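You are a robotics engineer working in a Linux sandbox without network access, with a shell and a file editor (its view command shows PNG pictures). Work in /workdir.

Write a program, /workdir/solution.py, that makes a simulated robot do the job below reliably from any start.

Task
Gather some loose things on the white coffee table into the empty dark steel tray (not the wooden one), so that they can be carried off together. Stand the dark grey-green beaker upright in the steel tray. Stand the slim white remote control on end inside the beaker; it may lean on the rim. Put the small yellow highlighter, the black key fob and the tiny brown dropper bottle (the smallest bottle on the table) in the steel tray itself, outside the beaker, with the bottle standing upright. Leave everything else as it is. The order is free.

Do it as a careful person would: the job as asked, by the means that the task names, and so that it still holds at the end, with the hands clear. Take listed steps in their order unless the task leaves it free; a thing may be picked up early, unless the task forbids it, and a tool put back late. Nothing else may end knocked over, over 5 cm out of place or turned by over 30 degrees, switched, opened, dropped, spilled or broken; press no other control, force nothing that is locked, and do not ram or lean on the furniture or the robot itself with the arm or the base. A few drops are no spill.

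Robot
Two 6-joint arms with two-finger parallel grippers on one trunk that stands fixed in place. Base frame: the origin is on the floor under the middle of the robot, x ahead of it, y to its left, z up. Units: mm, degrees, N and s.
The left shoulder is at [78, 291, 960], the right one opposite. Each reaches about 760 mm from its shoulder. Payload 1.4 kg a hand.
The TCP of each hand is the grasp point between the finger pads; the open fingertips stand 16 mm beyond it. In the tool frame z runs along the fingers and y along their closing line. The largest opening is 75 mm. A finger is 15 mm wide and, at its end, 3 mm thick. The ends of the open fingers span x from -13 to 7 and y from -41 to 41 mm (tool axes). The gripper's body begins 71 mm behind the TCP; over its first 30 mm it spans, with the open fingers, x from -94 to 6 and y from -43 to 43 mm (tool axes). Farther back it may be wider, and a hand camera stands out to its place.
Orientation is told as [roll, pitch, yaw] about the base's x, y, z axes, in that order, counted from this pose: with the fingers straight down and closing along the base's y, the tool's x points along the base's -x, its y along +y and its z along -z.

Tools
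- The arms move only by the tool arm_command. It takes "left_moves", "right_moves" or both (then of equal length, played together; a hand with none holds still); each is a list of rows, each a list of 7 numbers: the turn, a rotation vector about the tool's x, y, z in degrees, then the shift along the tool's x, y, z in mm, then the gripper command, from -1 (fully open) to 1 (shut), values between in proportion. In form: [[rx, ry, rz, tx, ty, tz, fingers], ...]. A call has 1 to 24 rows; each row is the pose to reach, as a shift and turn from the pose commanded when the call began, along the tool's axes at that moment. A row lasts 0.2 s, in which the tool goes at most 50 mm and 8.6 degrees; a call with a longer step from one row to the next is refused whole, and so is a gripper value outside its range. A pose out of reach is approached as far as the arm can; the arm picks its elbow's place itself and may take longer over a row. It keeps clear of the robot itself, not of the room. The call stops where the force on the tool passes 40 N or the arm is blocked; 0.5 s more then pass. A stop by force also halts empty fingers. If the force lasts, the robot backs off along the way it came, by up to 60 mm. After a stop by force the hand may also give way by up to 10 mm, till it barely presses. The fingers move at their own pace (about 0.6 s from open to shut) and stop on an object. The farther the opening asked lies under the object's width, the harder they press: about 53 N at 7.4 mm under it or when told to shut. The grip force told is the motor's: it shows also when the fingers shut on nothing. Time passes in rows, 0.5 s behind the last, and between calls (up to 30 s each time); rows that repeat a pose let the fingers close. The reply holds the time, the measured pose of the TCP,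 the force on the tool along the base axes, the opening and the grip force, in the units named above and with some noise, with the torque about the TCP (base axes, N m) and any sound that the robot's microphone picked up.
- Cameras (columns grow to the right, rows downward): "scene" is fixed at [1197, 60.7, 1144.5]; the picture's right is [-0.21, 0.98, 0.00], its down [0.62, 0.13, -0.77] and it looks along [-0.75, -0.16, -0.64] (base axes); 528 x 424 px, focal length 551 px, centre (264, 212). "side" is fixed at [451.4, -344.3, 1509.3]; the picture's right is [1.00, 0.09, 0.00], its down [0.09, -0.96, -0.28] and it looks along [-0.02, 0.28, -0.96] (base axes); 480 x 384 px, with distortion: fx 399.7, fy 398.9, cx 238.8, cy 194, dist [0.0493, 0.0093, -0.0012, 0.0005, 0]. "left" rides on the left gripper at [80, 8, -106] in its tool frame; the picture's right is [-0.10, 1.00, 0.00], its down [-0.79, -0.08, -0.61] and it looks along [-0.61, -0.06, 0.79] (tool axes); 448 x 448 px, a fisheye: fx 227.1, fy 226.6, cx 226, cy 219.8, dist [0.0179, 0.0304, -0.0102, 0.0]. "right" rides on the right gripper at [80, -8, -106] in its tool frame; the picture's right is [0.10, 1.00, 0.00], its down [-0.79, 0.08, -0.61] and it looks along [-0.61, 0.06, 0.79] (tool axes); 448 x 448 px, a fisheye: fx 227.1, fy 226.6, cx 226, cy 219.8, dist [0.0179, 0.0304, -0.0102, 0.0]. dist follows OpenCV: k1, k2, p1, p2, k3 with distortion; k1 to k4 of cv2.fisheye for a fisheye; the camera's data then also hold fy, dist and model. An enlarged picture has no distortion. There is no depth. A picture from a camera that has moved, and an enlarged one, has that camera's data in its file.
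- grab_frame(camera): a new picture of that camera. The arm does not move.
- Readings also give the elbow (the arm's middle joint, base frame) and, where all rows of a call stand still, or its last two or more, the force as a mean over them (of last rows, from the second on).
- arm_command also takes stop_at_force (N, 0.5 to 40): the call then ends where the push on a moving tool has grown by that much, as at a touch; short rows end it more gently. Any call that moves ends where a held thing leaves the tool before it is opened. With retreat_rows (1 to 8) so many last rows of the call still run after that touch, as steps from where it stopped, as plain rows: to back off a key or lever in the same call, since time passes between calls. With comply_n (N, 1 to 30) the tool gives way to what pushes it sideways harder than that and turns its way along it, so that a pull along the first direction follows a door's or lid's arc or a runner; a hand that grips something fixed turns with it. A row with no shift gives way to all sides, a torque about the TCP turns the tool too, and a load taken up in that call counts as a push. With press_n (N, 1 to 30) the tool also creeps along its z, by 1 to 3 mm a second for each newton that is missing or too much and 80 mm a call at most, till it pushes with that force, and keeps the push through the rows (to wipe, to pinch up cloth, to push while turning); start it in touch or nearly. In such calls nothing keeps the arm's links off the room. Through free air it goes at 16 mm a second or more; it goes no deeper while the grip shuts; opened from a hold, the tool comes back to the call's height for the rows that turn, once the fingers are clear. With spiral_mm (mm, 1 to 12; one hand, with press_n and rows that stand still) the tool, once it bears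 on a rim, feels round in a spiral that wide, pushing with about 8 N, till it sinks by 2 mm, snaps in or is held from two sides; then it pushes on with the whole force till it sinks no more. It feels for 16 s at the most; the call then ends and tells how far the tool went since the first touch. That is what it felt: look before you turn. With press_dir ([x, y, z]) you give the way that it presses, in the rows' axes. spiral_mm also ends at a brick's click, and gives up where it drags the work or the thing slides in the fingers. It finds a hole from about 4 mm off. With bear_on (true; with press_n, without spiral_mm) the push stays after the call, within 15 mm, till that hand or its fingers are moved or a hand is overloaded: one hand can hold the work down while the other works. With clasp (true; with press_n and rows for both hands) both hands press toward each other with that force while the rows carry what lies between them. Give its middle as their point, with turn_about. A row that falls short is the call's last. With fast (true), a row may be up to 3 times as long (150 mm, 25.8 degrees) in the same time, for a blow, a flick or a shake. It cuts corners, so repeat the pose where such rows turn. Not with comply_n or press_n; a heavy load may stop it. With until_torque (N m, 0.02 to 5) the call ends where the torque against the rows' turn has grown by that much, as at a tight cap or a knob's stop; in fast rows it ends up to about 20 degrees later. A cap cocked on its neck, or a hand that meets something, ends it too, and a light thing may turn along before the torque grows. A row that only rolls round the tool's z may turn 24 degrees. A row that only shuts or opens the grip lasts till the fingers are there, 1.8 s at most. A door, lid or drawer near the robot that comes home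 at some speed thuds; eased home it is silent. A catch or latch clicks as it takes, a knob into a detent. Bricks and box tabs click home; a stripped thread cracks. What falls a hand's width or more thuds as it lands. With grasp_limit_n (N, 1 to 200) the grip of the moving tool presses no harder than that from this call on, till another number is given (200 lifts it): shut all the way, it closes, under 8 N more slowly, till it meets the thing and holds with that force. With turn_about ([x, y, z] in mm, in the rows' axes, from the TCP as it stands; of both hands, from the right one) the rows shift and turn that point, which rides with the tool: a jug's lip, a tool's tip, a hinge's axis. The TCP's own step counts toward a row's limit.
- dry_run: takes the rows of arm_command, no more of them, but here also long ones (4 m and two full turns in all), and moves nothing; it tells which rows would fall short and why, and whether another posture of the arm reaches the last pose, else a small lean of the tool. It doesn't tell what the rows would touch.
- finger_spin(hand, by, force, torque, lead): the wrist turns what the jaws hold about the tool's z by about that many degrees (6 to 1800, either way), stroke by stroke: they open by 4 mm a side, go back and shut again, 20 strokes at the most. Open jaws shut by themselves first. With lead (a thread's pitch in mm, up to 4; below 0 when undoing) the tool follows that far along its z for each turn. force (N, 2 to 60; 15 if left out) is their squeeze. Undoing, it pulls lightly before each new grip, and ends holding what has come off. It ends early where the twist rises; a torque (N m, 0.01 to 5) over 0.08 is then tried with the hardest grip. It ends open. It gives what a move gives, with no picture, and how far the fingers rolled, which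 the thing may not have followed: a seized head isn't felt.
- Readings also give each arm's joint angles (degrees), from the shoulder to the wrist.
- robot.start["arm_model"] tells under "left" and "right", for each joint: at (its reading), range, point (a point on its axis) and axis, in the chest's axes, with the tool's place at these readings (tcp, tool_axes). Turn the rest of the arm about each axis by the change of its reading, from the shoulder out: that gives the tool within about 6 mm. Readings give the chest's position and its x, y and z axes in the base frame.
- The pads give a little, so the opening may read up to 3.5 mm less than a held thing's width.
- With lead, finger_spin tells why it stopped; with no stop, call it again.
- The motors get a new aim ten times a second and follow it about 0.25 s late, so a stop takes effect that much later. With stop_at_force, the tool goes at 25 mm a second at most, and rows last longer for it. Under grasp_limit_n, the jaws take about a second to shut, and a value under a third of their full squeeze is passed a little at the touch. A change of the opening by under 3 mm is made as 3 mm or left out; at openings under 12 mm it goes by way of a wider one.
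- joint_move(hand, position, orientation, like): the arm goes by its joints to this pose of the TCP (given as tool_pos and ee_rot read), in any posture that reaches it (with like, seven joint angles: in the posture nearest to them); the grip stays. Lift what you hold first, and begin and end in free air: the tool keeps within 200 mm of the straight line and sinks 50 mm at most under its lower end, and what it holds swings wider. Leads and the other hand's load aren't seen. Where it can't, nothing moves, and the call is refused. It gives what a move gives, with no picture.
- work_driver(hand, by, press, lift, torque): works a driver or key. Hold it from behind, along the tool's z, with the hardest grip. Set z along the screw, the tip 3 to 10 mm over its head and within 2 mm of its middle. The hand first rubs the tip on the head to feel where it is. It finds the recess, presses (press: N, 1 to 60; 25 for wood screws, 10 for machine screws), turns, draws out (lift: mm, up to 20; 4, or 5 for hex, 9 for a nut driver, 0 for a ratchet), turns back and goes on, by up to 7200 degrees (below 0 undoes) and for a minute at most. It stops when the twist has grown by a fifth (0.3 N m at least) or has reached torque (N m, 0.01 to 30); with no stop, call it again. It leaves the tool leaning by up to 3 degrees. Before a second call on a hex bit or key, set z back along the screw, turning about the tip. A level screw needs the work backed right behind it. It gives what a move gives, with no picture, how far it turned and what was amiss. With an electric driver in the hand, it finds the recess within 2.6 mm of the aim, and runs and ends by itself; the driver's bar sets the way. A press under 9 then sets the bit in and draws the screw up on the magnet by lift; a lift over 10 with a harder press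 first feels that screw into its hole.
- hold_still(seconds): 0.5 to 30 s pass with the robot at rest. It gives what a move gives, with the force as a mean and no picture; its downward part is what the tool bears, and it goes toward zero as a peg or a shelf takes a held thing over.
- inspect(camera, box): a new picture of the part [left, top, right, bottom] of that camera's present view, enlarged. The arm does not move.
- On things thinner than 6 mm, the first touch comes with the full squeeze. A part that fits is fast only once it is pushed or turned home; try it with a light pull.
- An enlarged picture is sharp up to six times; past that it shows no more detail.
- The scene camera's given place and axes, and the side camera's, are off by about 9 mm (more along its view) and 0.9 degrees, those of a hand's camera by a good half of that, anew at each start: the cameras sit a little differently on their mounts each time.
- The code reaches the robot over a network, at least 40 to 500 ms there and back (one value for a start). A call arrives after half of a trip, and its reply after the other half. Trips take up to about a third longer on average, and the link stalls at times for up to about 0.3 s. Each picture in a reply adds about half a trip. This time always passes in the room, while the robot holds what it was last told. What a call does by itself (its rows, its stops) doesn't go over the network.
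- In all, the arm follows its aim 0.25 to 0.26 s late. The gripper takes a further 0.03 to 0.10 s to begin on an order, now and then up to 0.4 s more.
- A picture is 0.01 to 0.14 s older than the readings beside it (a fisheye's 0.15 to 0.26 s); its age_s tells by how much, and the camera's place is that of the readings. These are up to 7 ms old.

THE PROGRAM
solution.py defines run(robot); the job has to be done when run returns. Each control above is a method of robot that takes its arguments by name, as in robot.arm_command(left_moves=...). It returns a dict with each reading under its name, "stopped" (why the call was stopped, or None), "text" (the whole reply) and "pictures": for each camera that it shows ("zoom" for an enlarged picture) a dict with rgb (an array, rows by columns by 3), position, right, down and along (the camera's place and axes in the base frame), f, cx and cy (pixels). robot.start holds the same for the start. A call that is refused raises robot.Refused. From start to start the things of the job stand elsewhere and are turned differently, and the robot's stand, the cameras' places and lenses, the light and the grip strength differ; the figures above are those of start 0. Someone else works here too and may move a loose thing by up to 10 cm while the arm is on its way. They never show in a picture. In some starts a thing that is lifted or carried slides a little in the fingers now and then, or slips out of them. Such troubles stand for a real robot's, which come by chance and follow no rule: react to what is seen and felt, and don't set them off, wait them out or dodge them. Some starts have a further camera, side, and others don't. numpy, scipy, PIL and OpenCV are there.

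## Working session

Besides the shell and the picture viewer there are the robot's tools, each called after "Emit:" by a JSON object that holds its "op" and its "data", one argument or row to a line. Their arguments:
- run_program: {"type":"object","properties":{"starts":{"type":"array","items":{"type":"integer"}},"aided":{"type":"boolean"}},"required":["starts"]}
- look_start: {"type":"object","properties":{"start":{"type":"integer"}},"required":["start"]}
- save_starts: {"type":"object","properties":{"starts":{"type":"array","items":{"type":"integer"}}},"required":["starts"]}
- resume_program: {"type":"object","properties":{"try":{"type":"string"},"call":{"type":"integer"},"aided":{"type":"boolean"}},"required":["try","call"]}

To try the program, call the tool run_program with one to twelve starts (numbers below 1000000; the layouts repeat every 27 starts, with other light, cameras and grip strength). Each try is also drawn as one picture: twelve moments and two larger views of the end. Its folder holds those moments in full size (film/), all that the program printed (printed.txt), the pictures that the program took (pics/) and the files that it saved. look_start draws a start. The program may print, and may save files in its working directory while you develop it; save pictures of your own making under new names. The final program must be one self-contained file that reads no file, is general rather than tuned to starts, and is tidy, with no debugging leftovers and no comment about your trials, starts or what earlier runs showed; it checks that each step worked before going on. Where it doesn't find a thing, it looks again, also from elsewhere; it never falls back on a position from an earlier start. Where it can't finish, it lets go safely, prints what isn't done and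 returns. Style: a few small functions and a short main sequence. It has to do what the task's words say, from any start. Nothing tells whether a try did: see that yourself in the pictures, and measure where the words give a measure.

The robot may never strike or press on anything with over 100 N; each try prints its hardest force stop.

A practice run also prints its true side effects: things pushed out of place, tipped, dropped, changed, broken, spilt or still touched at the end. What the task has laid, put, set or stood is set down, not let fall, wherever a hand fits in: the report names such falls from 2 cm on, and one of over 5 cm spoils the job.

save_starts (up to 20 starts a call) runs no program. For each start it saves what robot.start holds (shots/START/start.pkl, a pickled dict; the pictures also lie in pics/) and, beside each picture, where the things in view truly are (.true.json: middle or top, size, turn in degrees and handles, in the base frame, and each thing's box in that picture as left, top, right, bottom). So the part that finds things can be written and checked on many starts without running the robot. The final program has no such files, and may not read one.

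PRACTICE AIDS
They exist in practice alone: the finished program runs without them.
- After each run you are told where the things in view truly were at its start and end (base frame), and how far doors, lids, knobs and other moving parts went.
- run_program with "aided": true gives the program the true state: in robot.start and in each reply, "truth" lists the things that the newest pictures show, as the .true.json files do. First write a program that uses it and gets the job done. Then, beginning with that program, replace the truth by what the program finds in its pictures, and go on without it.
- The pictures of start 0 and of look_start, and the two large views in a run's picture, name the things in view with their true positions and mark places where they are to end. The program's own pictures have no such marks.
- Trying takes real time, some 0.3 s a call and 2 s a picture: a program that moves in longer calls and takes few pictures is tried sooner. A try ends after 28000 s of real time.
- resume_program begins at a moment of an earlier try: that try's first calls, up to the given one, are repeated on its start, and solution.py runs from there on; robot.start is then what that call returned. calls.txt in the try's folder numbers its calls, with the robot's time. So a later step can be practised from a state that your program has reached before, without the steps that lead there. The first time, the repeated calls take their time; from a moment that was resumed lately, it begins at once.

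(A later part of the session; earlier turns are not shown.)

```bash
cd /workdir && cat src/a_head.py src/b_models.py src/c_vision.py
```

```text
"""Gather the beaker, remote control, highlighter, key fob and dropper bottle into the steel tray.

The things are found by fitting drawn models to the hand cameras' pictures. Each step is the cheapest pair of a hold
and a place that the arm can reach, and is checked by feel and by sight; after a setback everything is sought anew.

Poses are 4 x 4 matrices in the base frame, in mm and degrees. A hand's frame has its origin at the TCP, z back up
the fingers, y along their closing line and x away from the camera. A thing's frame has its origin at its middle.
"""
from collections import namedtuple
from contextlib import suppress
from itertools import product

import cv2
import numpy as np
from scipy.spatial.transform import Rotation

TABLE, FLOOR, RIM = 425.0, 429.0, 473.0         # heights of the table top and of the tray's floor and rim
TRAY_RIM, TRAY_FLOOR = (416, 288), (346, 220)   # length and width
OPEN = 75.0
SIDES = {'left': 1, 'right': -1}
UP = np.array([0.0, 0.0, 1.0])


class Setback(Exception):
    """A step did not work; the job goes on from a new look."""


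# ---------------------------------------------------------------- geometry

def frame(x=0, y=0, z=0, roll=0, pitch=0, yaw=0):
    """A pose, or an array of poses where the arguments are arrays."""
    six = np.stack(np.broadcast_arrays(x, y, z, roll, pitch, yaw), -1).astype(float)
    pose = np.tile(np.eye(4), (six.size // 6, 1, 1))
    pose[:, :3, :3] = Rotation.from_euler('xyz', six.reshape(-1, 6)[:, 3:], degrees=True).as_matrix()
    pose[:, :3, 3] = six.reshape(-1, 6)[:, :3]
    return pose.reshape(*six.shape[:-1], 4, 4)


def combine(*factors):
    """All products of one pose from each of the factors."""
    poses = np.eye(4)[None]
    for factor in factors:
        poses = (poses[:, None] @ np.reshape(factor, (1, -1, 4, 4))).reshape(-1, 4, 4)
    return poses


def apply(pose, points):
    return np.asarray(points, float) @ np.swapaxes(pose[..., :3, :3], -1, -2) + pose[..., None, :3, 3]


def shifted(pose, shift):
    pose = pose.copy()
    pose[..., :3, 3] += shift
    return pose


def turned(pose, rotation):
    pose = pose.copy()
    pose[..., :3, :3] = rotation @ pose[..., :3, :3]
    return pose


def spun(pose, yaw):
    """The pose turned on the spot about the vertical."""
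    return turned(pose, frame(yaw=yaw)[:3, :3])


def distance(a, b):
    return np.linalg.norm((a - b)[..., :3, 3], axis=-1)


def gap(a, b):
    """The level distance between two poses."""
    return np.linalg.norm(a[..., :2, 3] - b[..., :2, 3], axis=-1)


def heading(poses):
    return np.degrees(np.arctan2(-poses[..., 0, 1], poses[..., 1, 1]))


def level(pose, height):
    return frame(*pose[:2, 3], height, yaw=heading(pose))


def turn(a, b):
    """The angle between two poses."""
    return np.degrees(np.arccos(np.clip(((a[..., :3, :3] * b[..., :3, :3]).sum((-1, -2)) - 1) / 2, -1, 1)))


def grid(x, y, z, step=12):
    """Points that fill a box with these ranges."""
    axes = [np.linspace(a, b, 1 + int(np.ceil(abs(b - a) / step))) for a, b in (x, y, z)]
    return np.stack(np.meshgrid(*axes), -1).reshape(-1, 3)


def unit(v):
    return v / np.linalg.norm(v, axis=-1, keepdims=True)


inv = np.linalg.inv


# ---------------------------------------------------------------- what the things look like

def outline(length, width, z, x=0, y=0, corner=0):
    n = 1 if corner == 0 else 3 if corner < 8 else 9
    angle = np.radians(np.arange(4)[:, None] * 90 + np.linspace(0, 90, n)).ravel()
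    return np.c_[x + np.repeat([1, -1, -1, 1], n) * (length / 2 - corner) + corner * np.cos(angle),
                 y + np.repeat([1, 1, -1, -1], n) * (width / 2 - corner) + corner * np.sin(angle), np.full(4 * n, z)]


def disc(diameter, z, x=0):
    return outline(diameter, diameter, z, x, corner=diameter / 2)


def solid(low, high, colour, *marks):
    """A convex part, with (outline, colour) marks on its top.

    A colour is counted from the table's; a single number is counted from the surface that the thing stands on.
    """
    return np.r_[low, high], colour, marks


def finger_model(opening):
    def section(side, z, back, thick):
        inner, outer = side * (opening / 2 + 1), side * (opening / 2 + 1 + thick)
        return np.array([[-7, inner, z], [back, inner, z], [back, outer, z], [-7, outer, z]])
    cuts = [(-16, 5, 3), (0, 20, 6), (20, 39, 11), (40, 58, 20)]
    return [solid(section(side, *a), section(side, *b), (.12, .12, .12))
            for side in (-1, 1) for a, b in zip(cuts, cuts[1:])]


GRIPPER = [(grid((7, 7), (-110, 110), (45, 150)), (.12, .12, .12), ())]
REMOTE_KEYS = [(outline(9.5, 10.5, 8.5, x, y), (1.1, .55, .28) if (x, y) == (0, -8.3) else (1.05, 1, .95))
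               for x in (0, -17, -34.2, -51.5) for y in (-8.3, 8.3)]
MODEL = {
    'remote': [solid(outline(134, 41, -7, corner=4), outline(134, 41, 5, corner=4), (1, .95, .95),
                     (outline(132, 39, 8, corner=4), (1.35, 1.25, 1.1)),
                     (outline(38.5, 30, 8.5, 40.5), (.85, .9, .8)), *REMOTE_KEYS)],
    'fob': [solid(outline(68, 31.5, -6, corner=6), outline(68, 31.5, 4, corner=6), (.17, .16, .19),
                  *[(outline(11, 16, 7.5, x), (.42, .4, .36)) for x in (-16.2, 0, 16.2)]),
            solid(disc(25, -6, 47), disc(25, -5, 47), (.4, .4, .4), (disc(20, -5.5, 47), 1))],
    'highlighter': [solid(outline(45, 20.5, -5, -11, corner=3), outline(45, 20.5, 4, -11, corner=3), (.7, .7, .14)),
                    solid(outline(22, 19, -5, 22.5), outline(22, 19, 4.5, 22.5), (.2, .19, .2))],
    'bottle': [solid(disc(27.5, -35.5), np.r_[disc(27.5, 4), disc(21, 15)], (.32, .22, .2)),
               solid(disc(24, 15), disc(24, 16.5), (.7, .7, .7)), solid(disc(20, 16.5), disc(20, 20), (.2, .13, .11)),
               solid(disc(24, 20), disc(24, 35.5), (.68, .68, .68),
                     (disc(24, 35.5), (.6, .6, .6)), (disc(22.6, 35.5), (.9, .9, .9)))],
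    'beaker': [solid(disc(62, -54), disc(81.4, 54), (.5, .52, .5),
                     (disc(81.4, 54), (.18, .24, .25)), (disc(76.8, 54), (.7, .72, .7)))],
    'tray': [solid(outline(*TRAY_RIM, -3, corner=45), outline(*TRAY_RIM, -2, corner=45), .41,
                   (outline(394, 267, -2, corner=33), .18), (outline(360, 231, -39, corner=26), .5))],
}
REMOTE_END = [solid(outline(17, 42, -30, corner=4), outline(17, 42, 0, corner=4), (.6, .6, .6),
                    (outline(17, 42, 0, corner=4), (1.5, 1.5, 1.5)))]
SIZE = {'beaker': (81, 81, 108), 'remote': (135, 42, 17), 'fob': (70, 34, 15), 'highlighter': (68, 22, 12),
        'bottle': (28, 28, 71)}
OPENING = {'remote': 66, 'fob': 58, 'highlighter': 46, 'bottle': 56, 'beaker': 40}      # of the fingers, round each
SMALL, FLAT = ('bottle', 'highlighter', 'fob'), ('highlighter', 'fob', 'remote')


def lies(name, pose):
    return name in FLAT or pose[2, 2] < .7


# ---------------------------------------------------------------- pictures

Picture = namedtuple('Picture', 'pose f centre fisheye rgb seen', defaults=(None, None, None))
LOOK_DOWN = frame(roll=180)


def picture(raw):
    pose = np.eye(4)
    pose[:3] = np.c_[raw['right'], raw['down'], raw['along'], raw['position']]
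    return Picture(pose, np.array([raw['f'], raw.get('fy', raw['f'])]), np.array([raw['cx'], raw['cy']]) - .5,
                   raw['dist'] if raw.get('model') == 'fisheye' else None, raw['rgb'],
                   np.ones(raw['rgb'].shape[:2], np.uint8))


def project(pic, points):
    q = (np.asarray(points, float) - pic.pose[:3, 3]) @ pic.pose[:3, :3]
    if pic.fisheye is None:
        scale = 1 / np.maximum(q[..., 2], 1e-3)
    else:
        r = np.hypot(q[..., 0], q[..., 1]) + 1e-9
        angle = np.arctan2(r, q[..., 2])
        scale = angle * np.polyval([*pic.fisheye[::-1], 1], np.minimum(angle, 1.3) ** 2) / r
    return q[..., :2] * scale[..., None] * pic.f + pic.centre


def ray(pic, pixels):
    d = (pixels - pic.centre) / pic.f
    return np.concatenate([d, np.ones_like(d[..., :1])], -1) @ pic.pose[:3, :3].T


def window(pic, points, grain, axes=None, margin=8):
    """The picture redrawn round some points at `grain` mm a pixel, as by a camera turned to them or to `axes`."""
    eye, middle = pic.pose[:3, 3], np.mean(points, 0)
    pose = np.eye(4) if axes is None else axes.copy()
    if axes is None:
        along = unit(middle - eye)
        down = unit(np.cross(along, pic.pose[:3, 0]))
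        pose[:3, :3] = np.c_[np.cross(down, along), down, along]
    pose[:3, 3] = eye
    view = Picture(pose, (middle - eye) @ pose[:3, 2] / grain, np.zeros(2))
    uv = project(view, points).clip(-900, 900)
    view = view._replace(centre=margin - uv.min(0))
    pixels = np.dstack(np.meshgrid(*map(np.arange, np.ptp(uv, axis=0).astype(int) + 2 * margin)))
    source = project(pic, eye + ray(view, pixels)).clip(-1e4, 1e4).astype(np.float32)
    smooth = cv2.GaussianBlur(pic.rgb, (0, 0), max(.3, .45 * pic.f[0] * grain / np.linalg.norm(middle - eye)))
    return view._replace(rgb=cv2.remap(smooth, source, None, cv2.INTER_LINEAR, borderMode=cv2.BORDER_REPLICATE),
                         seen=cv2.remap(pic.seen, source, None, cv2.INTER_NEAREST))


def corners(model, pose):
    return apply(pose, np.concatenate([part[0] for part in model]))


def draw(pic, model, pose, ground=1.0):
    """How the model would look in this picture, and which pixels it covers."""
    height, width = pic.seen.shape
    image = np.full((3 * height, 3 * width, 4), (150 * ground,) * 3 + (0,), np.uint8)
    eye = apply(inv(pose), pic.pose[None, :3, 3])[0]
    for points, colour, marks in sorted(model, key=lambda part: -np.linalg.norm(part[0].mean(0) - eye)):
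        for points, colour in [(points, colour)] + [mark for mark in marks if eye[2] > mark[0][0, 2]]:
            uv = (48 * project(pic, apply(pose, points)) + 16).clip(-1e6, 1e6).astype(np.int32)
            colour = [ground * colour] * 3 if np.isscalar(colour) else colour
            cv2.fillConvexPoly(image, cv2.convexHull(uv), [150 * c for c in colour] + [255], shift=4)
    image = cv2.resize(image, (width, height), interpolation=cv2.INTER_AREA)
    return image[..., :3], (image[..., 3] > 0).astype(np.uint8)


def grow(mask, pixels):
    return cv2.dilate(mask, cv2.getStructuringElement(cv2.MORPH_ELLIPSE, (2 * pixels + 1,) * 2))


def detail(rgb):
    """Edge directions and local colour contrast, which soft shadows and colour casts hardly change."""
    logs = np.log(cv2.GaussianBlur(rgb.astype(np.float32), (0, 0), 1.1) + 6)
    tones = cv2.transform(logs, np.float32([[.33, .33, .33], [1, -1, 0], [.4, .4, -.8]]))
    dx, dy = cv2.Sobel(tones, -1, 1, 0, scale=1 / 8), cv2.Sobel(tones, -1, 0, 1, scale=1 / 8)
    xx, yy, xy = (cv2.transform(part, np.ones((1, 3))) for part in (dx * dx, dy * dy, dx * dy))
    edges = np.dstack([xx - yy, 2 * xy]) / (xx + yy + .025 ** 2)[..., None]
    contrast = (tones - cv2.GaussianBlur(tones, (0, 0), 3.5)) * np.float32([4, 8, 8])
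    return np.dstack([1.4 * edges, np.tanh(contrast)])


def search(view, model, poses, ground=1.0):
    """Slide the model, in each of the poses, over the view: (score, pose), best first."""
    seen = detail(view.rgb) * view.seen[..., None]
    power, found = (seen ** 2).sum(2), []
    for pose in poses:
        uv = project(view, corners(model, pose))
        width, height = np.ptp(uv, axis=0).astype(int) + 12
        if height > power.shape[0] or width > power.shape[1]:
            continue
        patch = view._replace(centre=view.centre + 6 - uv.min(0), seen=np.empty((height, width)))
        rgb, cover = draw(patch, model, pose, ground)
        mask = grow(cover, 2).astype(np.float32)
        wanted = detail(rgb) * mask[..., None]
        own = (wanted ** 2).sum()
        score = sum(cv2.matchTemplate(seen[..., i], wanted[..., i], cv2.TM_CCORR) for i in range(5))
        score /= np.sqrt(own * (cv2.matchTemplate(power, mask, cv2.TM_CCORR) + .1 * own))
        for _ in range(3):
            _, peak, _, at = cv2.minMaxLoc(score)
            cv2.circle(score, at, 20, 0, -1)
            depth = (inv(view.pose) @ pose)[2, 3]
            place = view.pose[:3, 3] + depth * ray(view, project(patch, pose[:3, 3]) + at)
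            found.append((peak, shifted(pose, place - pose[:3, 3])))
    return sorted(found, key=lambda match: -match[0])


def best(matches):
    return max(matches, key=lambda match: match[0])


def likeness(wanted, seen):
    """Up to 1 where both the edges and the colours agree; a shadow has only edges."""
    both, own, other = (np.add.reduceat((a * b).sum(0), [0, 2])
                        for a, b in ((wanted, seen), (wanted, wanted), (seen, seen)))
    return float(np.sqrt(np.prod(both.clip(0) / np.sqrt(own * (other + .1 * own) + 1e-6))))


def refine(pic, model, pose, play, grains, ground=1.0, pivot=None, axes=None):
    """Fit the model to the picture from coarse to fine: (score, pose).

    `play` is the doubt in x, y, z, roll, pitch and yaw, in the model's own frame or in that of the pivot.
    """
    pivot = pose if pivot is None else pivot
    free, x, own = np.flatnonzero(play), np.zeros(6), inv(pivot) @ pose
    hold = (.03 / np.array(play, float)[free]) ** 2
    radius = np.linalg.norm(corners(model, own), axis=1).max()

    def drawn(x):
        return draw(view, model, pivot @ frame(*x) @ own, ground)

    def looks(x):
        wanted = detail(drawn(x)[0])[mask].ravel()
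        return wanted / (np.linalg.norm(wanted) + 1e-6)

    for grain in grains:
        view = window(pic, corners(model, pivot @ frame(*x) @ own), grain, axes)
        whole = grow(drawn(x)[1], 4)
        mask = whole * view.seen > 0
        if mask.sum() < 30:
            return 0.0, pose
        seen = detail(view.rgb)[mask].ravel()
        steps = np.diag(.4 * grain * np.r_[1, 1, 1, [np.degrees(1 / radius)] * 3])[free]
        for _ in range(8):
            now = looks(x)
            slope = np.array([(looks(x + s) - looks(x - s)) / (2 * s.sum()) for s in steps])
            gain = max(now @ seen, 1e-3)
            change = np.zeros(6)
            change[free] = np.linalg.solve(slope @ slope.T + np.diag(hold),
                                           slope @ (seen / gain - now) - hold * x[free])
            x = max((x + k * change for k in (0, 1, 3, 8)),
                    key=lambda x: looks(x) @ seen / gain - hold @ x[free] ** 2 / 2)
            if looks(x) @ seen < 1.002 * gain:
                break
    score = likeness(detail(drawn(x)[0])[mask], seen.reshape(-1, 5))
    return score * min(1, 2 * mask.sum() / whole.sum()) - 2 * hold @ x[free] ** 2, pivot @ frame(*x) @ own
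```

```bash
cd /workdir && cat src/d_arm.py src/e_hand.py src/f_plan.py
```

```text
# ---------------------------------------------------------------- what the arms can reach

WRIST = [44, 0, 166.3]      # where the wrist's joints meet the hand, in its frame


def shoulder(side):
    return frame(60, 300 * SIDES[side], 960)


def bearing(hand, poses):
    """The direction from the hand's shoulder to the poses."""
    way = (poses - hand.shoulder)[..., :3, 3]
    return np.degrees(np.arctan2(way[..., 1], way[..., 0]))


def slack(side, poses):
    """How many degrees the joints stay from their nearest limit in these poses of the hand; below 0: out of reach."""
    upper, fore = 264, 252.2
    wrist = apply(poses, [WRIST])[..., 0, :] - shoulder(side)[:3, 3]
    out = unit(wrist * [1, 1, 0])
    r, across, z = (np.einsum('...i,...ij->j...', axis, poses[..., :3, :3]) for axis in (out, np.cross(UP, out), UP))
    lean = np.arctan2(-r[2], z[2])
    far, high = (wrist * out).sum(-1) - 20 - 74 * np.sin(lean), wrist[..., 2] + 74 * np.cos(lean)
    span = np.hypot(far, high)
    rise = np.arctan2(high, far) + np.arccos(np.clip((upper ** 2 + span ** 2 - fore ** 2) / (2 * upper * span), -1, 1))
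    drop = np.arctan2(high - upper * np.sin(rise), far - upper * np.cos(rise))
    ahead = r * np.cos(lean) + z * np.sin(lean)
    rise, drop, lean, sideways, roll = np.degrees(
        [rise, drop, lean, np.arcsin(across[2].clip(-1, 1)), np.arctan2(ahead[1], ahead[0])])
    return np.min([rise + 28, (rise - drop - 12 - (span - upper - fore).clip(0)) / 2, 160 - rise + drop,
                   88 - abs(drop + 76.25 - lean), 88 - abs(sideways), 118 - abs(roll)], 0)
# ---------------------------------------------------------------- driving one hand

def path(*stops, step=40):
    """Poses a row apart, from the first of the stops through the others. The wrist never rolls round behind."""
    def parts(pose):
        twist = np.degrees(np.arctan2(pose[1, 0] - pose[0, 1], pose[0, 0] + pose[1, 1]))
        swing = Rotation.from_matrix((pose @ frame(yaw=-twist))[:3, :3]).as_rotvec(degrees=True)
        return np.r_[pose[:3, 3], swing, twist]

    rows = []
    for a, b in zip(map(parts, stops), map(parts, stops[1:])):
        count = int(max(np.linalg.norm((b - a)[:3]) / step, np.linalg.norm((b - a)[3:]) / 6)) + 1
        rows.extend(np.linspace(a, b, count + 1)[1:])
    rows = np.array(rows)
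    return turned(frame(*rows.T[:3], yaw=rows[:, 6]), Rotation.from_rotvec(rows[:, 3:6], degrees=True).as_matrix())


class Hand:
    """A hand and its camera. Its readings are off by `bias` and `tilt`, which are told anew from the pictures."""

    def __init__(self, robot, side):
        self.robot, self.side, self.reading = robot, side, robot.start
        self.bias, self.tilt, self.mount, self.biases = np.zeros(3), np.eye(3), np.eye(4), []
        self.asked, self.load, self.taken_at = OPEN, None, None
        camera = picture(robot.start['pictures'][side])
        self.camera = camera._replace(pose=inv(self.read) @ camera.pose)

    @property
    def read(self):
        return frame(*self.reading[self.side + '_tool_pos'], *self.reading[self.side + '_ee_rot'])

    @property
    def pose(self):
        return self.as_true(self.read)

    @property
    def shoulder(self):
        return self.as_true(shoulder(self.side))

    @property
    def opening(self):
        return self.reading[self.side + '_opening']

    @property
    def push(self):
        return self.reading[self.side + '_contact_force'][2]

    def as_true(self, poses):
        return shifted(turned(poses, self.tilt), -self.bias)

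    def as_read(self, poses):
        return shifted(turned(poses, self.tilt.T), self.bias)

    def slack(self, poses):
        return slack(self.side, self.as_read(poses))

    def is_at(self, pose):
        self.bias, self.tilt = (self.read - pose)[:3, 3], pose[:3, :3] @ self.read[:3, :3].T
        self.biases = [self.bias]

    def send(self, steps):
        """Play poses that are counted from the hand as it stands."""
        rows = np.c_[Rotation.from_matrix(steps[:, :3, :3]).as_rotvec(degrees=True), steps[:, :3, 3]]
        rows = np.c_[rows * [-1, 1, -1, -1, 1, -1], np.full(len(rows), 1 - 2 * self.asked / OPEN)]
        try:
            self.reading = self.robot.arm_command(**{self.side + '_moves': rows.tolist()})
        except self.robot.Refused as refusal:
            raise Setback(f'a move of the {self.side} arm was refused: {refusal}')
        if self.reading['stopped']:
            raise Setback(f"the {self.side} arm was stopped: {self.reading['stopped']}")

    def move(self, *stops, step=40):
        rows = np.r_[self.read[None], path(self.read, *map(self.as_read, stops), step=step)]
        for i in range(0, len(rows) - 1, 24):
            self.send(inv(rows[i]) @ rows[i + 1:i + 25])

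    def reach(self, pose):
        """Move to the pose, and make up for what the joints' friction leaves undone."""
        for _ in range(4 if self.slack(pose) > 1 else 1):
            if distance(self.pose, pose) > 2.5 or turn(self.pose, pose) > 2:
                self.move(pose, step=20)

    def grip(self, opening):
        if self.asked != opening:
            self.asked = opening
            self.send(np.eye(4)[None])

    def look(self, points=None, behind=(), between=False):
        """A picture, enlarged round the points if any.

        The hand and each (model, pose) of `behind` count as unseen; the fingers hide nothing that is `between` them.
        """
        self.reading = self.robot.hold_still(seconds=.5)
        if points is None:
            pic = picture(self.robot.grab_frame(camera=self.side)['pictures'][self.side])
            cv2.circle(pic.seen, tuple(pic.centre.astype(int)), 340, 0, 200)
        else:
            uv = project(self.camera, apply(inv(self.pose @ self.mount), points))
            half = np.clip(np.ptp(uv, axis=0).max() / 2, 37, 150)
            middle = np.clip((uv.min(0) + uv.max(0)) / 2, half, len(self.camera.seen) - half)
            box = np.r_[middle - half, middle + half].astype(int).tolist()
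            pic = picture(self.robot.inspect(camera=self.side, box=box)['pictures']['zoom'])
        pic = pic._replace(pose=self.pose @ self.mount @ inv(self.read) @ pic.pose)
        for model, pose in [(GRIPPER + finger_model(self.opening) * (not between), self.pose), *behind]:
            pic.seen[grow(draw(pic, model, pose)[1], int(pic.f[0] / 60)) > 0] = 0
        return pic

    def calibrate(self):
        """Tell from the open fingertips how the camera sits on its mount."""
        self.grip(OPEN)
        pic = self.look(apply(self.pose, grid((-20, 7), (-52, 52), (-16, 10))), between=True)
        score, fingers = best(refine(pic, finger_model(OPEN), self.pose @ start, [8, 8, 8, 0, 0, 0], (3, 1.5, .7))
                              for start in combine(frame(y=[-4, 4]), frame([-6, 6], 0, [9, -9])))
        if score > .25:
            self.mount = inv(fingers) @ self.pose @ self.mount
# ---------------------------------------------------------------- keeping clear of the room

CELL, MAP_CORNER, MAP_CELLS = 2.0, np.array([0, -800]), (800, 500)


def cells(points):
    return np.rint((points[..., :2] - MAP_CORNER) / CELL).astype(np.int32)


def hand_points(opening):
    """The fingers, and with some room round them the gripper's body, the wrist and the camera."""
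    cuts = [(-16, 5, 3), (-8, 12, 4), (0, 20, 6), (10, 30, 8), (20, 39, 11), (30, 48, 15), (42, 60, 20), (57, 100, 28)]
    fingers = np.concatenate([grid((-7, back), (opening / 2, opening / 2 + thick), (z, z), 20)
                              for z, back, thick in cuts])
    camera = apply(combine(frame(-86, [-30, -10, 10, 30], 120), frame(pitch=np.arange(0, 360, 45))), [[19, 0, 0]])
    return np.r_[fingers, fingers * [1, -1, 1], grid((-12, 100), (-52, 52), (68, 68), 26), camera[:, 0],
                 grid((-50, 100), (-50, 50), (125, 125), 50), disc(100, 200, 44)[::4]]


def thing_points(name):
    points = corners(MODEL[name], np.eye(4))
    return np.unique(np.round(np.r_[points, points * [.5, 1, 1], points * [0, 1, 1]] / 4), axis=0) * 4


class Terrain:
    """The height of everything on the table, seen from above."""

    def __init__(self, world, without=None):
        self.grown = {0: np.full(MAP_CELLS, TABLE, np.float32)}
        for k in np.linspace(0, 1, 13):
            size = np.array(TRAY_RIM) if k == 0 else (1 - k) * np.array([400, 270]) + k * np.array(TRAY_FLOOR)
            self.fill(apply(world['tray'], outline(*size, 0, corner=50 - 28 * k)), RIM + k * (FLOOR - RIM))
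        for name in SIZE.keys() & world.keys() - {without}:
            points = corners(MODEL[name], world[name])
            self.fill(points, points[:, 2].max())
        for points in sum(world['clutter'].values(), []):
            self.fill(points, points[0, 2])

    def fill(self, points, height):
        cv2.fillConvexPoly(self.grown[0], cv2.convexHull(cells(points)), float(height))

    def above(self, points, margin):
        """How high the lowest of the points is over what stands within `margin` of it."""
        if margin not in self.grown:
            self.grown[margin] = grow(self.grown[0], int(margin / CELL))
        at = cells(points).clip(0, np.array(MAP_CELLS[::-1]) - 1)
        return (points[..., 2] - self.grown[margin][at[..., 1], at[..., 0]]).min(-1)

    def strain(self, points, margins=(2, 6, 10, 16, 22)):
        """0 with the widest of the margins round the points, growing as they get less, infinite without any."""
        tight = sum(self.above(points, margin) < -2.5 for margin in margins)
        return np.where(tight < len(margins), tight ** 2, np.inf)

    def hides(self, pose, eyes):
        """Whether something stands between the pose and each of the eyes."""
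        return self.above(pose[:3, 3] + np.linspace(0, .5, 20)[:, None] * (eyes - pose)[:, None, :3, 3], 0) < 0


# ---------------------------------------------------------------- ways to hold a thing: poses of the hand and costs

def in_tray(world, pose):
    return bool((abs((inv(world['tray']) @ pose)[:2, 3]) < np.array(TRAY_RIM) / 2 - 15).all())


def beside(world, hand, poses):
    """How far the poses are from the tray's middle, toward this hand's side."""
    return SIDES[hand.side] * (poses - world['tray'])[..., 1, 3]


def surface(world, pose):
    return FLOOR if in_tray(world, pose) else TABLE


def rest_on(poses, points, height):
    """The poses raised or lowered till the lowest of their points is at this height."""
    return shifted(poses, (height - apply(poses, points)[..., 2].min(-1))[..., None] * UP)


def stretch(hand, poses):
    """The cost of coming near the joints' limits."""
    room = hand.slack(poses)
    return np.where(room > 1.5, np.maximum(8 - room, 0) ** 2 / 8, np.inf)


def fingertips(name):
    return grid((-7, 5), np.array([-.5, .5]) * OPENING[name], (-16, -16), 80)


def across(world, name, along, pitches, rolls=0):
    """Hand poses across the width of a thing that lies, with the fingertips down on the surface."""
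    pose = world[name]
    poses = combine(level(pose, 0), frame(yaw=[0, 180]), frame(along), frame(roll=rolls), frame(pitch=pitches),
                    frame(-2, 0, 9))
    return rest_on(poses, fingertips(name), surface(world, pose))


def grasps(world, name, hand):
    """The beaker by its rim, the standing bottle by its body, what lies across its width."""
    pose, turns, pitches = world[name], frame(yaw=np.arange(0, 360, 15)), np.arange(-55, 36, 5)
    if name == 'beaker':
        poses = combine(pose, turns, frame(0, [39.5, -39.5], 54, [-5, 5]), frame(pitch=pitches[2:12]), frame(-8, 0, -4))
    elif name in FLAT:
        poses = across(world, name, [0, -10, -20], pitches[:-2], [0, -8, 8])
    elif lies(name, pose):
        poses = across(world, name, [6, -10], pitches, [0, -15, 15])
    else:
        poses = combine(pose, turns, frame(pitch=pitches[2:-5]), frame(-4, 0, 4))
    awkward = lies(name, pose) * (gap(poses, pose) / 15 + 40 * abs(poses[:, 2, 1]))
    return poses, 6 * (1 - poses[:, 2, 2]) + awkward + stretch(hand, poses)


def end_grasps(world, name, hand):
    """The remote by one end, so that it hangs down when the fingers point ahead."""
    poses = across(world, name, 50, [10, 15, 20, 25])
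    return poses, stretch(hand, poses)


def presses(world, name, hand):
    """One tip of the open fingers on a lying thing's nearer half. That reaches farther than any grasp."""
    height, width, length = sorted(SIZE[name])
    ends = level(world[name], world[name][2, 3] + height / 2) @ frame([(width - length) / 2, (length - width) / 2])
    spot = min(ends, key=lambda end: gap(end, hand.shoulder))
    aims = combine(frame(*spot[:3, 3], yaw=bearing(hand, spot) + np.arange(-30, 31, 10)),
                   frame(5, 0, 4, 0, np.arange(-54, -29, 4)))
    poses = np.concatenate([combine(aims, frame(yaw=-side * np.array([0, 20, 40, 60])), frame(7, side * 38.5, 16))
                            for side in (-1, 1)])
    room = hand.slack(poses)
    return poses, np.where(room > -8, np.maximum(5 - room, 0) ** 2, np.inf)


def as_held(world, name, hand):
    return hand.pose[None], np.zeros(1)


def askew(name, grips, held):
    """The grips, also with the thing leaning a little: set down so, on one edge, it settles when let go."""
    most, low = 20 if name in FLAT else 4, -SIZE[name][2] / 2
    angles = np.linspace(-most, most, 7)
    leans = combine(frame(roll=.6 * angles), frame(pitch=angles)) if held else frame(pitch=angles[1::2])
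    poses = combine(rest_on(leans, corners(MODEL[name], np.eye(4)), low), grips)
    lift = (low - apply(poses, fingertips(name))[..., 2].min(-1)).clip(0)
    return shifted(poses, lift[:, None] * UP), np.repeat(turn(leans, np.eye(4)) * 4 / most, len(grips)) + lift / 3


def opening(name, holds):
    return OPEN if holds is presses else OPENING[name]


# ---------------------------------------------------------------- places to put a thing: its poses and costs

HOME = {'bottle': (10, 78), 'highlighter': (-125, -10), 'fob': (-105, 55), 'beaker': (60, -30)}   # wished-for spots


def spots(world, name, hand, places, height, yaws, pitch=0):
    """The thing at those of the places that the hand may reach, and the cost of its nearness to anything else."""
    goals = combine(places[gap(places, hand.shoulder) < 640], frame(pitch=pitch, yaw=yaws))
    goals[:, 2, 3] = height + abs(goals[:, 2, :3]) @ SIZE[name] / 2
    return goals, Terrain(world, name).strain(apply(goals, thing_points(name)), (4, 10, 16, 24, 32))


def tray_places(world, name, hand, home=None):
    """Free places on the tray's floor; for the beaker, where the remote can be brought to it."""
    floor = combine(world['tray'], frame(*grid((-155, 155), (-95, 95), (0, 0), 10).T))
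    yaws = np.arange(0, 360, 20) if lies(name, world[name]) else heading(world[name]) + np.arange(-60, 61, 20)
    goals, costs = spots(world, name, hand, floor, FLOOR, yaws)
    costs = costs + gap(goals, world['tray'] @ frame(*home or HOME[name])) / 25
    if name == 'beaker':
        turns = bearing(hand, goals)[:, None] + [-30, -15, 0, 15, 30]
        costs = costs + stretch(hand, frame(goals[:, :1, 3], goals[:, 1:2, 3], FLOOR + 125, 0, -75, turns)).min(1)
    return goals, costs


def aside_places(world, name, hand):
    """Places on this hand's side of the tray, out of the other hand's way."""
    goals, costs = tray_places(world, name, hand, home=(-110, 70 * SIDES[hand.side]))
    return goals, np.where(beside(world, hand, goals) > 20, costs, np.inf)


def in_beaker(world, name, hand):
    """The remote on end in the beaker, if need be leaning a little."""
    stand = frame(*world['beaker'][:2, 3], FLOOR + 5 + SIZE[name][0] / 2, yaw=np.arange(0, 360, 10))
    goals = combine(stand, frame(pitch=np.add.outer([-90, 90], [0, -5, 5, -10, 10]).ravel()), frame(roll=[0, 180]))
    return goals, 400 * (1 - abs(goals[:, 2, 0]))


def on_table(world, goals, costs, name):
    """Rule out places that are nearer to the table's front edge than the foremost of the things stood."""
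    return goals, np.where(apply(goals, thing_points(name))[..., 0].min(1) > world['edge'], costs, np.inf)


def table_places(world, name, hand, pitch=0):
    """Free places on the table round the thing."""
    around = combine(frame(*world[name][:2, 3]), frame(*grid((-180, 90), (-135, 135), (0, 0), 15).T))
    goals, costs = spots(world, name, hand, around, TABLE, np.arange(0, 360, 20), pitch)
    return on_table(world, goals, costs + gap(goals, world[name]) / 50, name)


def handy_places(world, name, hand):
    """Places on the table where the thing is well taken: the remote across the arm, other flat things along it."""
    goals, costs = table_places(world, name, hand)
    off_line = abs(np.sin(np.radians(heading(goals) - bearing(hand, goals) - 90 * (name == 'remote'))))
    wanted = 330 if name == 'remote' else 440
    return goals, costs + 20 * off_line * (name in FLAT) + abs(gap(goals, hand.shoulder) - wanted) / 15


def righting_places(world, name, hand):
    """Places where a toppled thing won't roll off the table, best so that it can be taken at a slant and stood up."""
    goals, costs = table_places(world, name, hand, 90)
    poses = goals[:, None] @ frame(0, 0, 6, 0, [-60, 45], [0, 180])
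    cramped = Terrain(world, name).strain(apply(poses, hand_points(OPENING[name])) + 4 * UP) - hand.slack(poses) / 4
    rolling = abs(goals[:, 1, 2])
    costs = costs + 10 + 8 * rolling + (cramped + stretch(hand, poses)).min(1).clip(max=30)
    safe = goals[:, 0, 3] > world['edge'] + 30 + 45 * rolling
    return goals, np.where(safe & (hand.load is not None or turn(goals, world[name]) > 45), costs, np.inf)


def nearer_places(world, name, hand):
    """Places nearer to the shoulder, or with more room round them, that the thing can slide to in a straight line."""
    shifts = grid((-200, 60), (-140, 140), (0, 0), 10)
    goals = combine(frame(*shifts.T), world[name])
    terrain, now = Terrain(world, name), apply(world[name], thing_points(name))
    costs = terrain.strain(now + shifts[:, None], (4, 12, 24, 40)) + 3 * np.max(
        [terrain.strain(now + k * shifts[:, None], (0, 4)) for k in (.2, .4, .6, .8)], 0)
    costs = costs + np.maximum(gap(goals, hand.shoulder) - 400, 0) / 8 + gap(goals, world[name]) / 50
    costs[gap(goals, world[name]) < 30] = np.inf
    return (goals, costs) if in_tray(world, world[name]) else on_table(world, goals, costs, name)


# ---------------------------------------------------------------- choosing the next step

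Plan = namedtuple('Plan', 'name hand holds places grasp goal end cost')


def change(poses, now):
    """A cost that makes a new plan keep to the pose already taken."""
    return np.minimum(gap(poses, now) + turn(poses, now), 40) / 10


def choose(world, name, hand, holds, places, keep=None):
    """The cheapest pair of a hold and a place for which the hand reaches and fits at both ends, or None."""
    terrain, points = Terrain(world, name), hand_points(opening(name, holds))
    poses, costs = holds(world, name, hand)
    if not hand.load:
        eyes = shifted(poses @ hand.camera.pose, 45 * UP)
        costs = costs + terrain.strain(apply(poses, points)) + 8 * terrain.hides(world[name], eyes)
        costs = costs + turn(poses, hand.pose) / 100 + change(poses, hand.pose)
        costs = costs + sum(2 * (4 - change(poses, failed)) for failed in world['failed'])
    usable = [i for i in np.argsort(costs)[:100] if costs[i] < np.inf]
    goals, goal_costs = places(world, name, hand)
    goal_costs = goal_costs + (0 if keep is None else change(goals, keep))
    goals, goal_costs = goals[np.isfinite(goal_costs)], goal_costs[np.isfinite(goal_costs)]
    if not usable or not len(goals):
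        return None
    grasped = inv(world[name]) @ poses[usable]
    grips, extra = (grasped, 0) if places in (in_beaker, nearer_places) else askew(name, grasped, hand.load)
    costs = np.resize(costs[usable], len(grips)) + extra
    totals = np.array([stretch(hand, goals @ grip) + cost + goal_costs for grip, cost in zip(grips, costs)])
    order, plan = np.argsort(totals, axis=None)[:np.isfinite(totals).sum()], None
    for start in range(0, len(order), 500):
        i, j = np.unravel_index(order[start:start + 500], totals.shape)
        if plan and plan.cost <= totals[i[0], j[0]]:
            break
        way = [world[name] + k * (goals[j] - world[name]) for k in ((.25, .5, .75, 1) if holds is presses else (1,))]
        full = totals[i, j] + np.max([terrain.strain(apply(w @ grips[i], points)) for w in way], 0)
        k = full.argmin()
        if full[k] < (plan.cost if plan else np.inf):
            plan = Plan(name, hand, holds, places, grasped[i[k] % len(usable)], goals[j[k]],
                        goals[j[k]] @ grips[i[k]], full[k])
    return plan


def finished(world, name):
    pose = world.get(name)
    if pose is None or not in_tray(world, pose):
        return False
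    if name == 'remote':
        return finished(world, 'beaker') and bool(gap(pose, world['beaker']) < 30 and abs(pose[2, 0]) > .8)
    return name in FLAT or not lies(name, pose)


def next_step(world, hands, name):
    """Carry the thing to its place, unless it pays to lay it better, slide it nearer or make room for it first."""
    hand, other = sorted(hands, key=lambda hand: gap(world[name], hand.shoulder))
    final = (end_grasps, in_beaker) if name == 'remote' else (grasps, tray_places)
    direct = choose(world, name, hand, *final)
    if direct and direct.cost < 20:
        return direct
    better = choose(world, name, hand, grasps, handy_places)
    if not better and name not in FLAT and lies(name, world[name]):
        better = choose(world, name, hand, grasps, righting_places)
    nearer = lies(name, world[name]) and choose(world, name, hand, presses, nearer_places)
    room = [choose(world, thing, other, grasps, aside_places)
            or thing in FLAT and choose(world, thing, other, presses, nearer_places)
            for thing in SMALL if finished(world, thing) and beside(world, hand, world[thing]) > 0]
    ways = [direct] if direct else []
    for first in filter(None, [better, nearer, *room]):
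        then = choose({**world, first.name: first.goal}, name, hand, *final)
        ways += [first._replace(cost=first.cost + 5 + then.cost)] if then else []
    if ways:
        return min(ways, key=lambda plan: plan.cost)
    return next(filter(None, [*room, better])) if better else nearer


def next_plan(world, hands):
    """The first step that can be made: tall things go before the flat ones beside them, near ones before far ones."""
    flat = sorted({'highlighter', 'fob'} & world.keys(), key=lambda name: gap(world[name], shoulder('left')))
    for name in ['bottle', *flat, 'beaker'] + ['remote'] * finished(world, 'beaker'):
        plan = name in world and not finished(world, name) and next_step(world, hands, name)
        if plan:
            return plan
```

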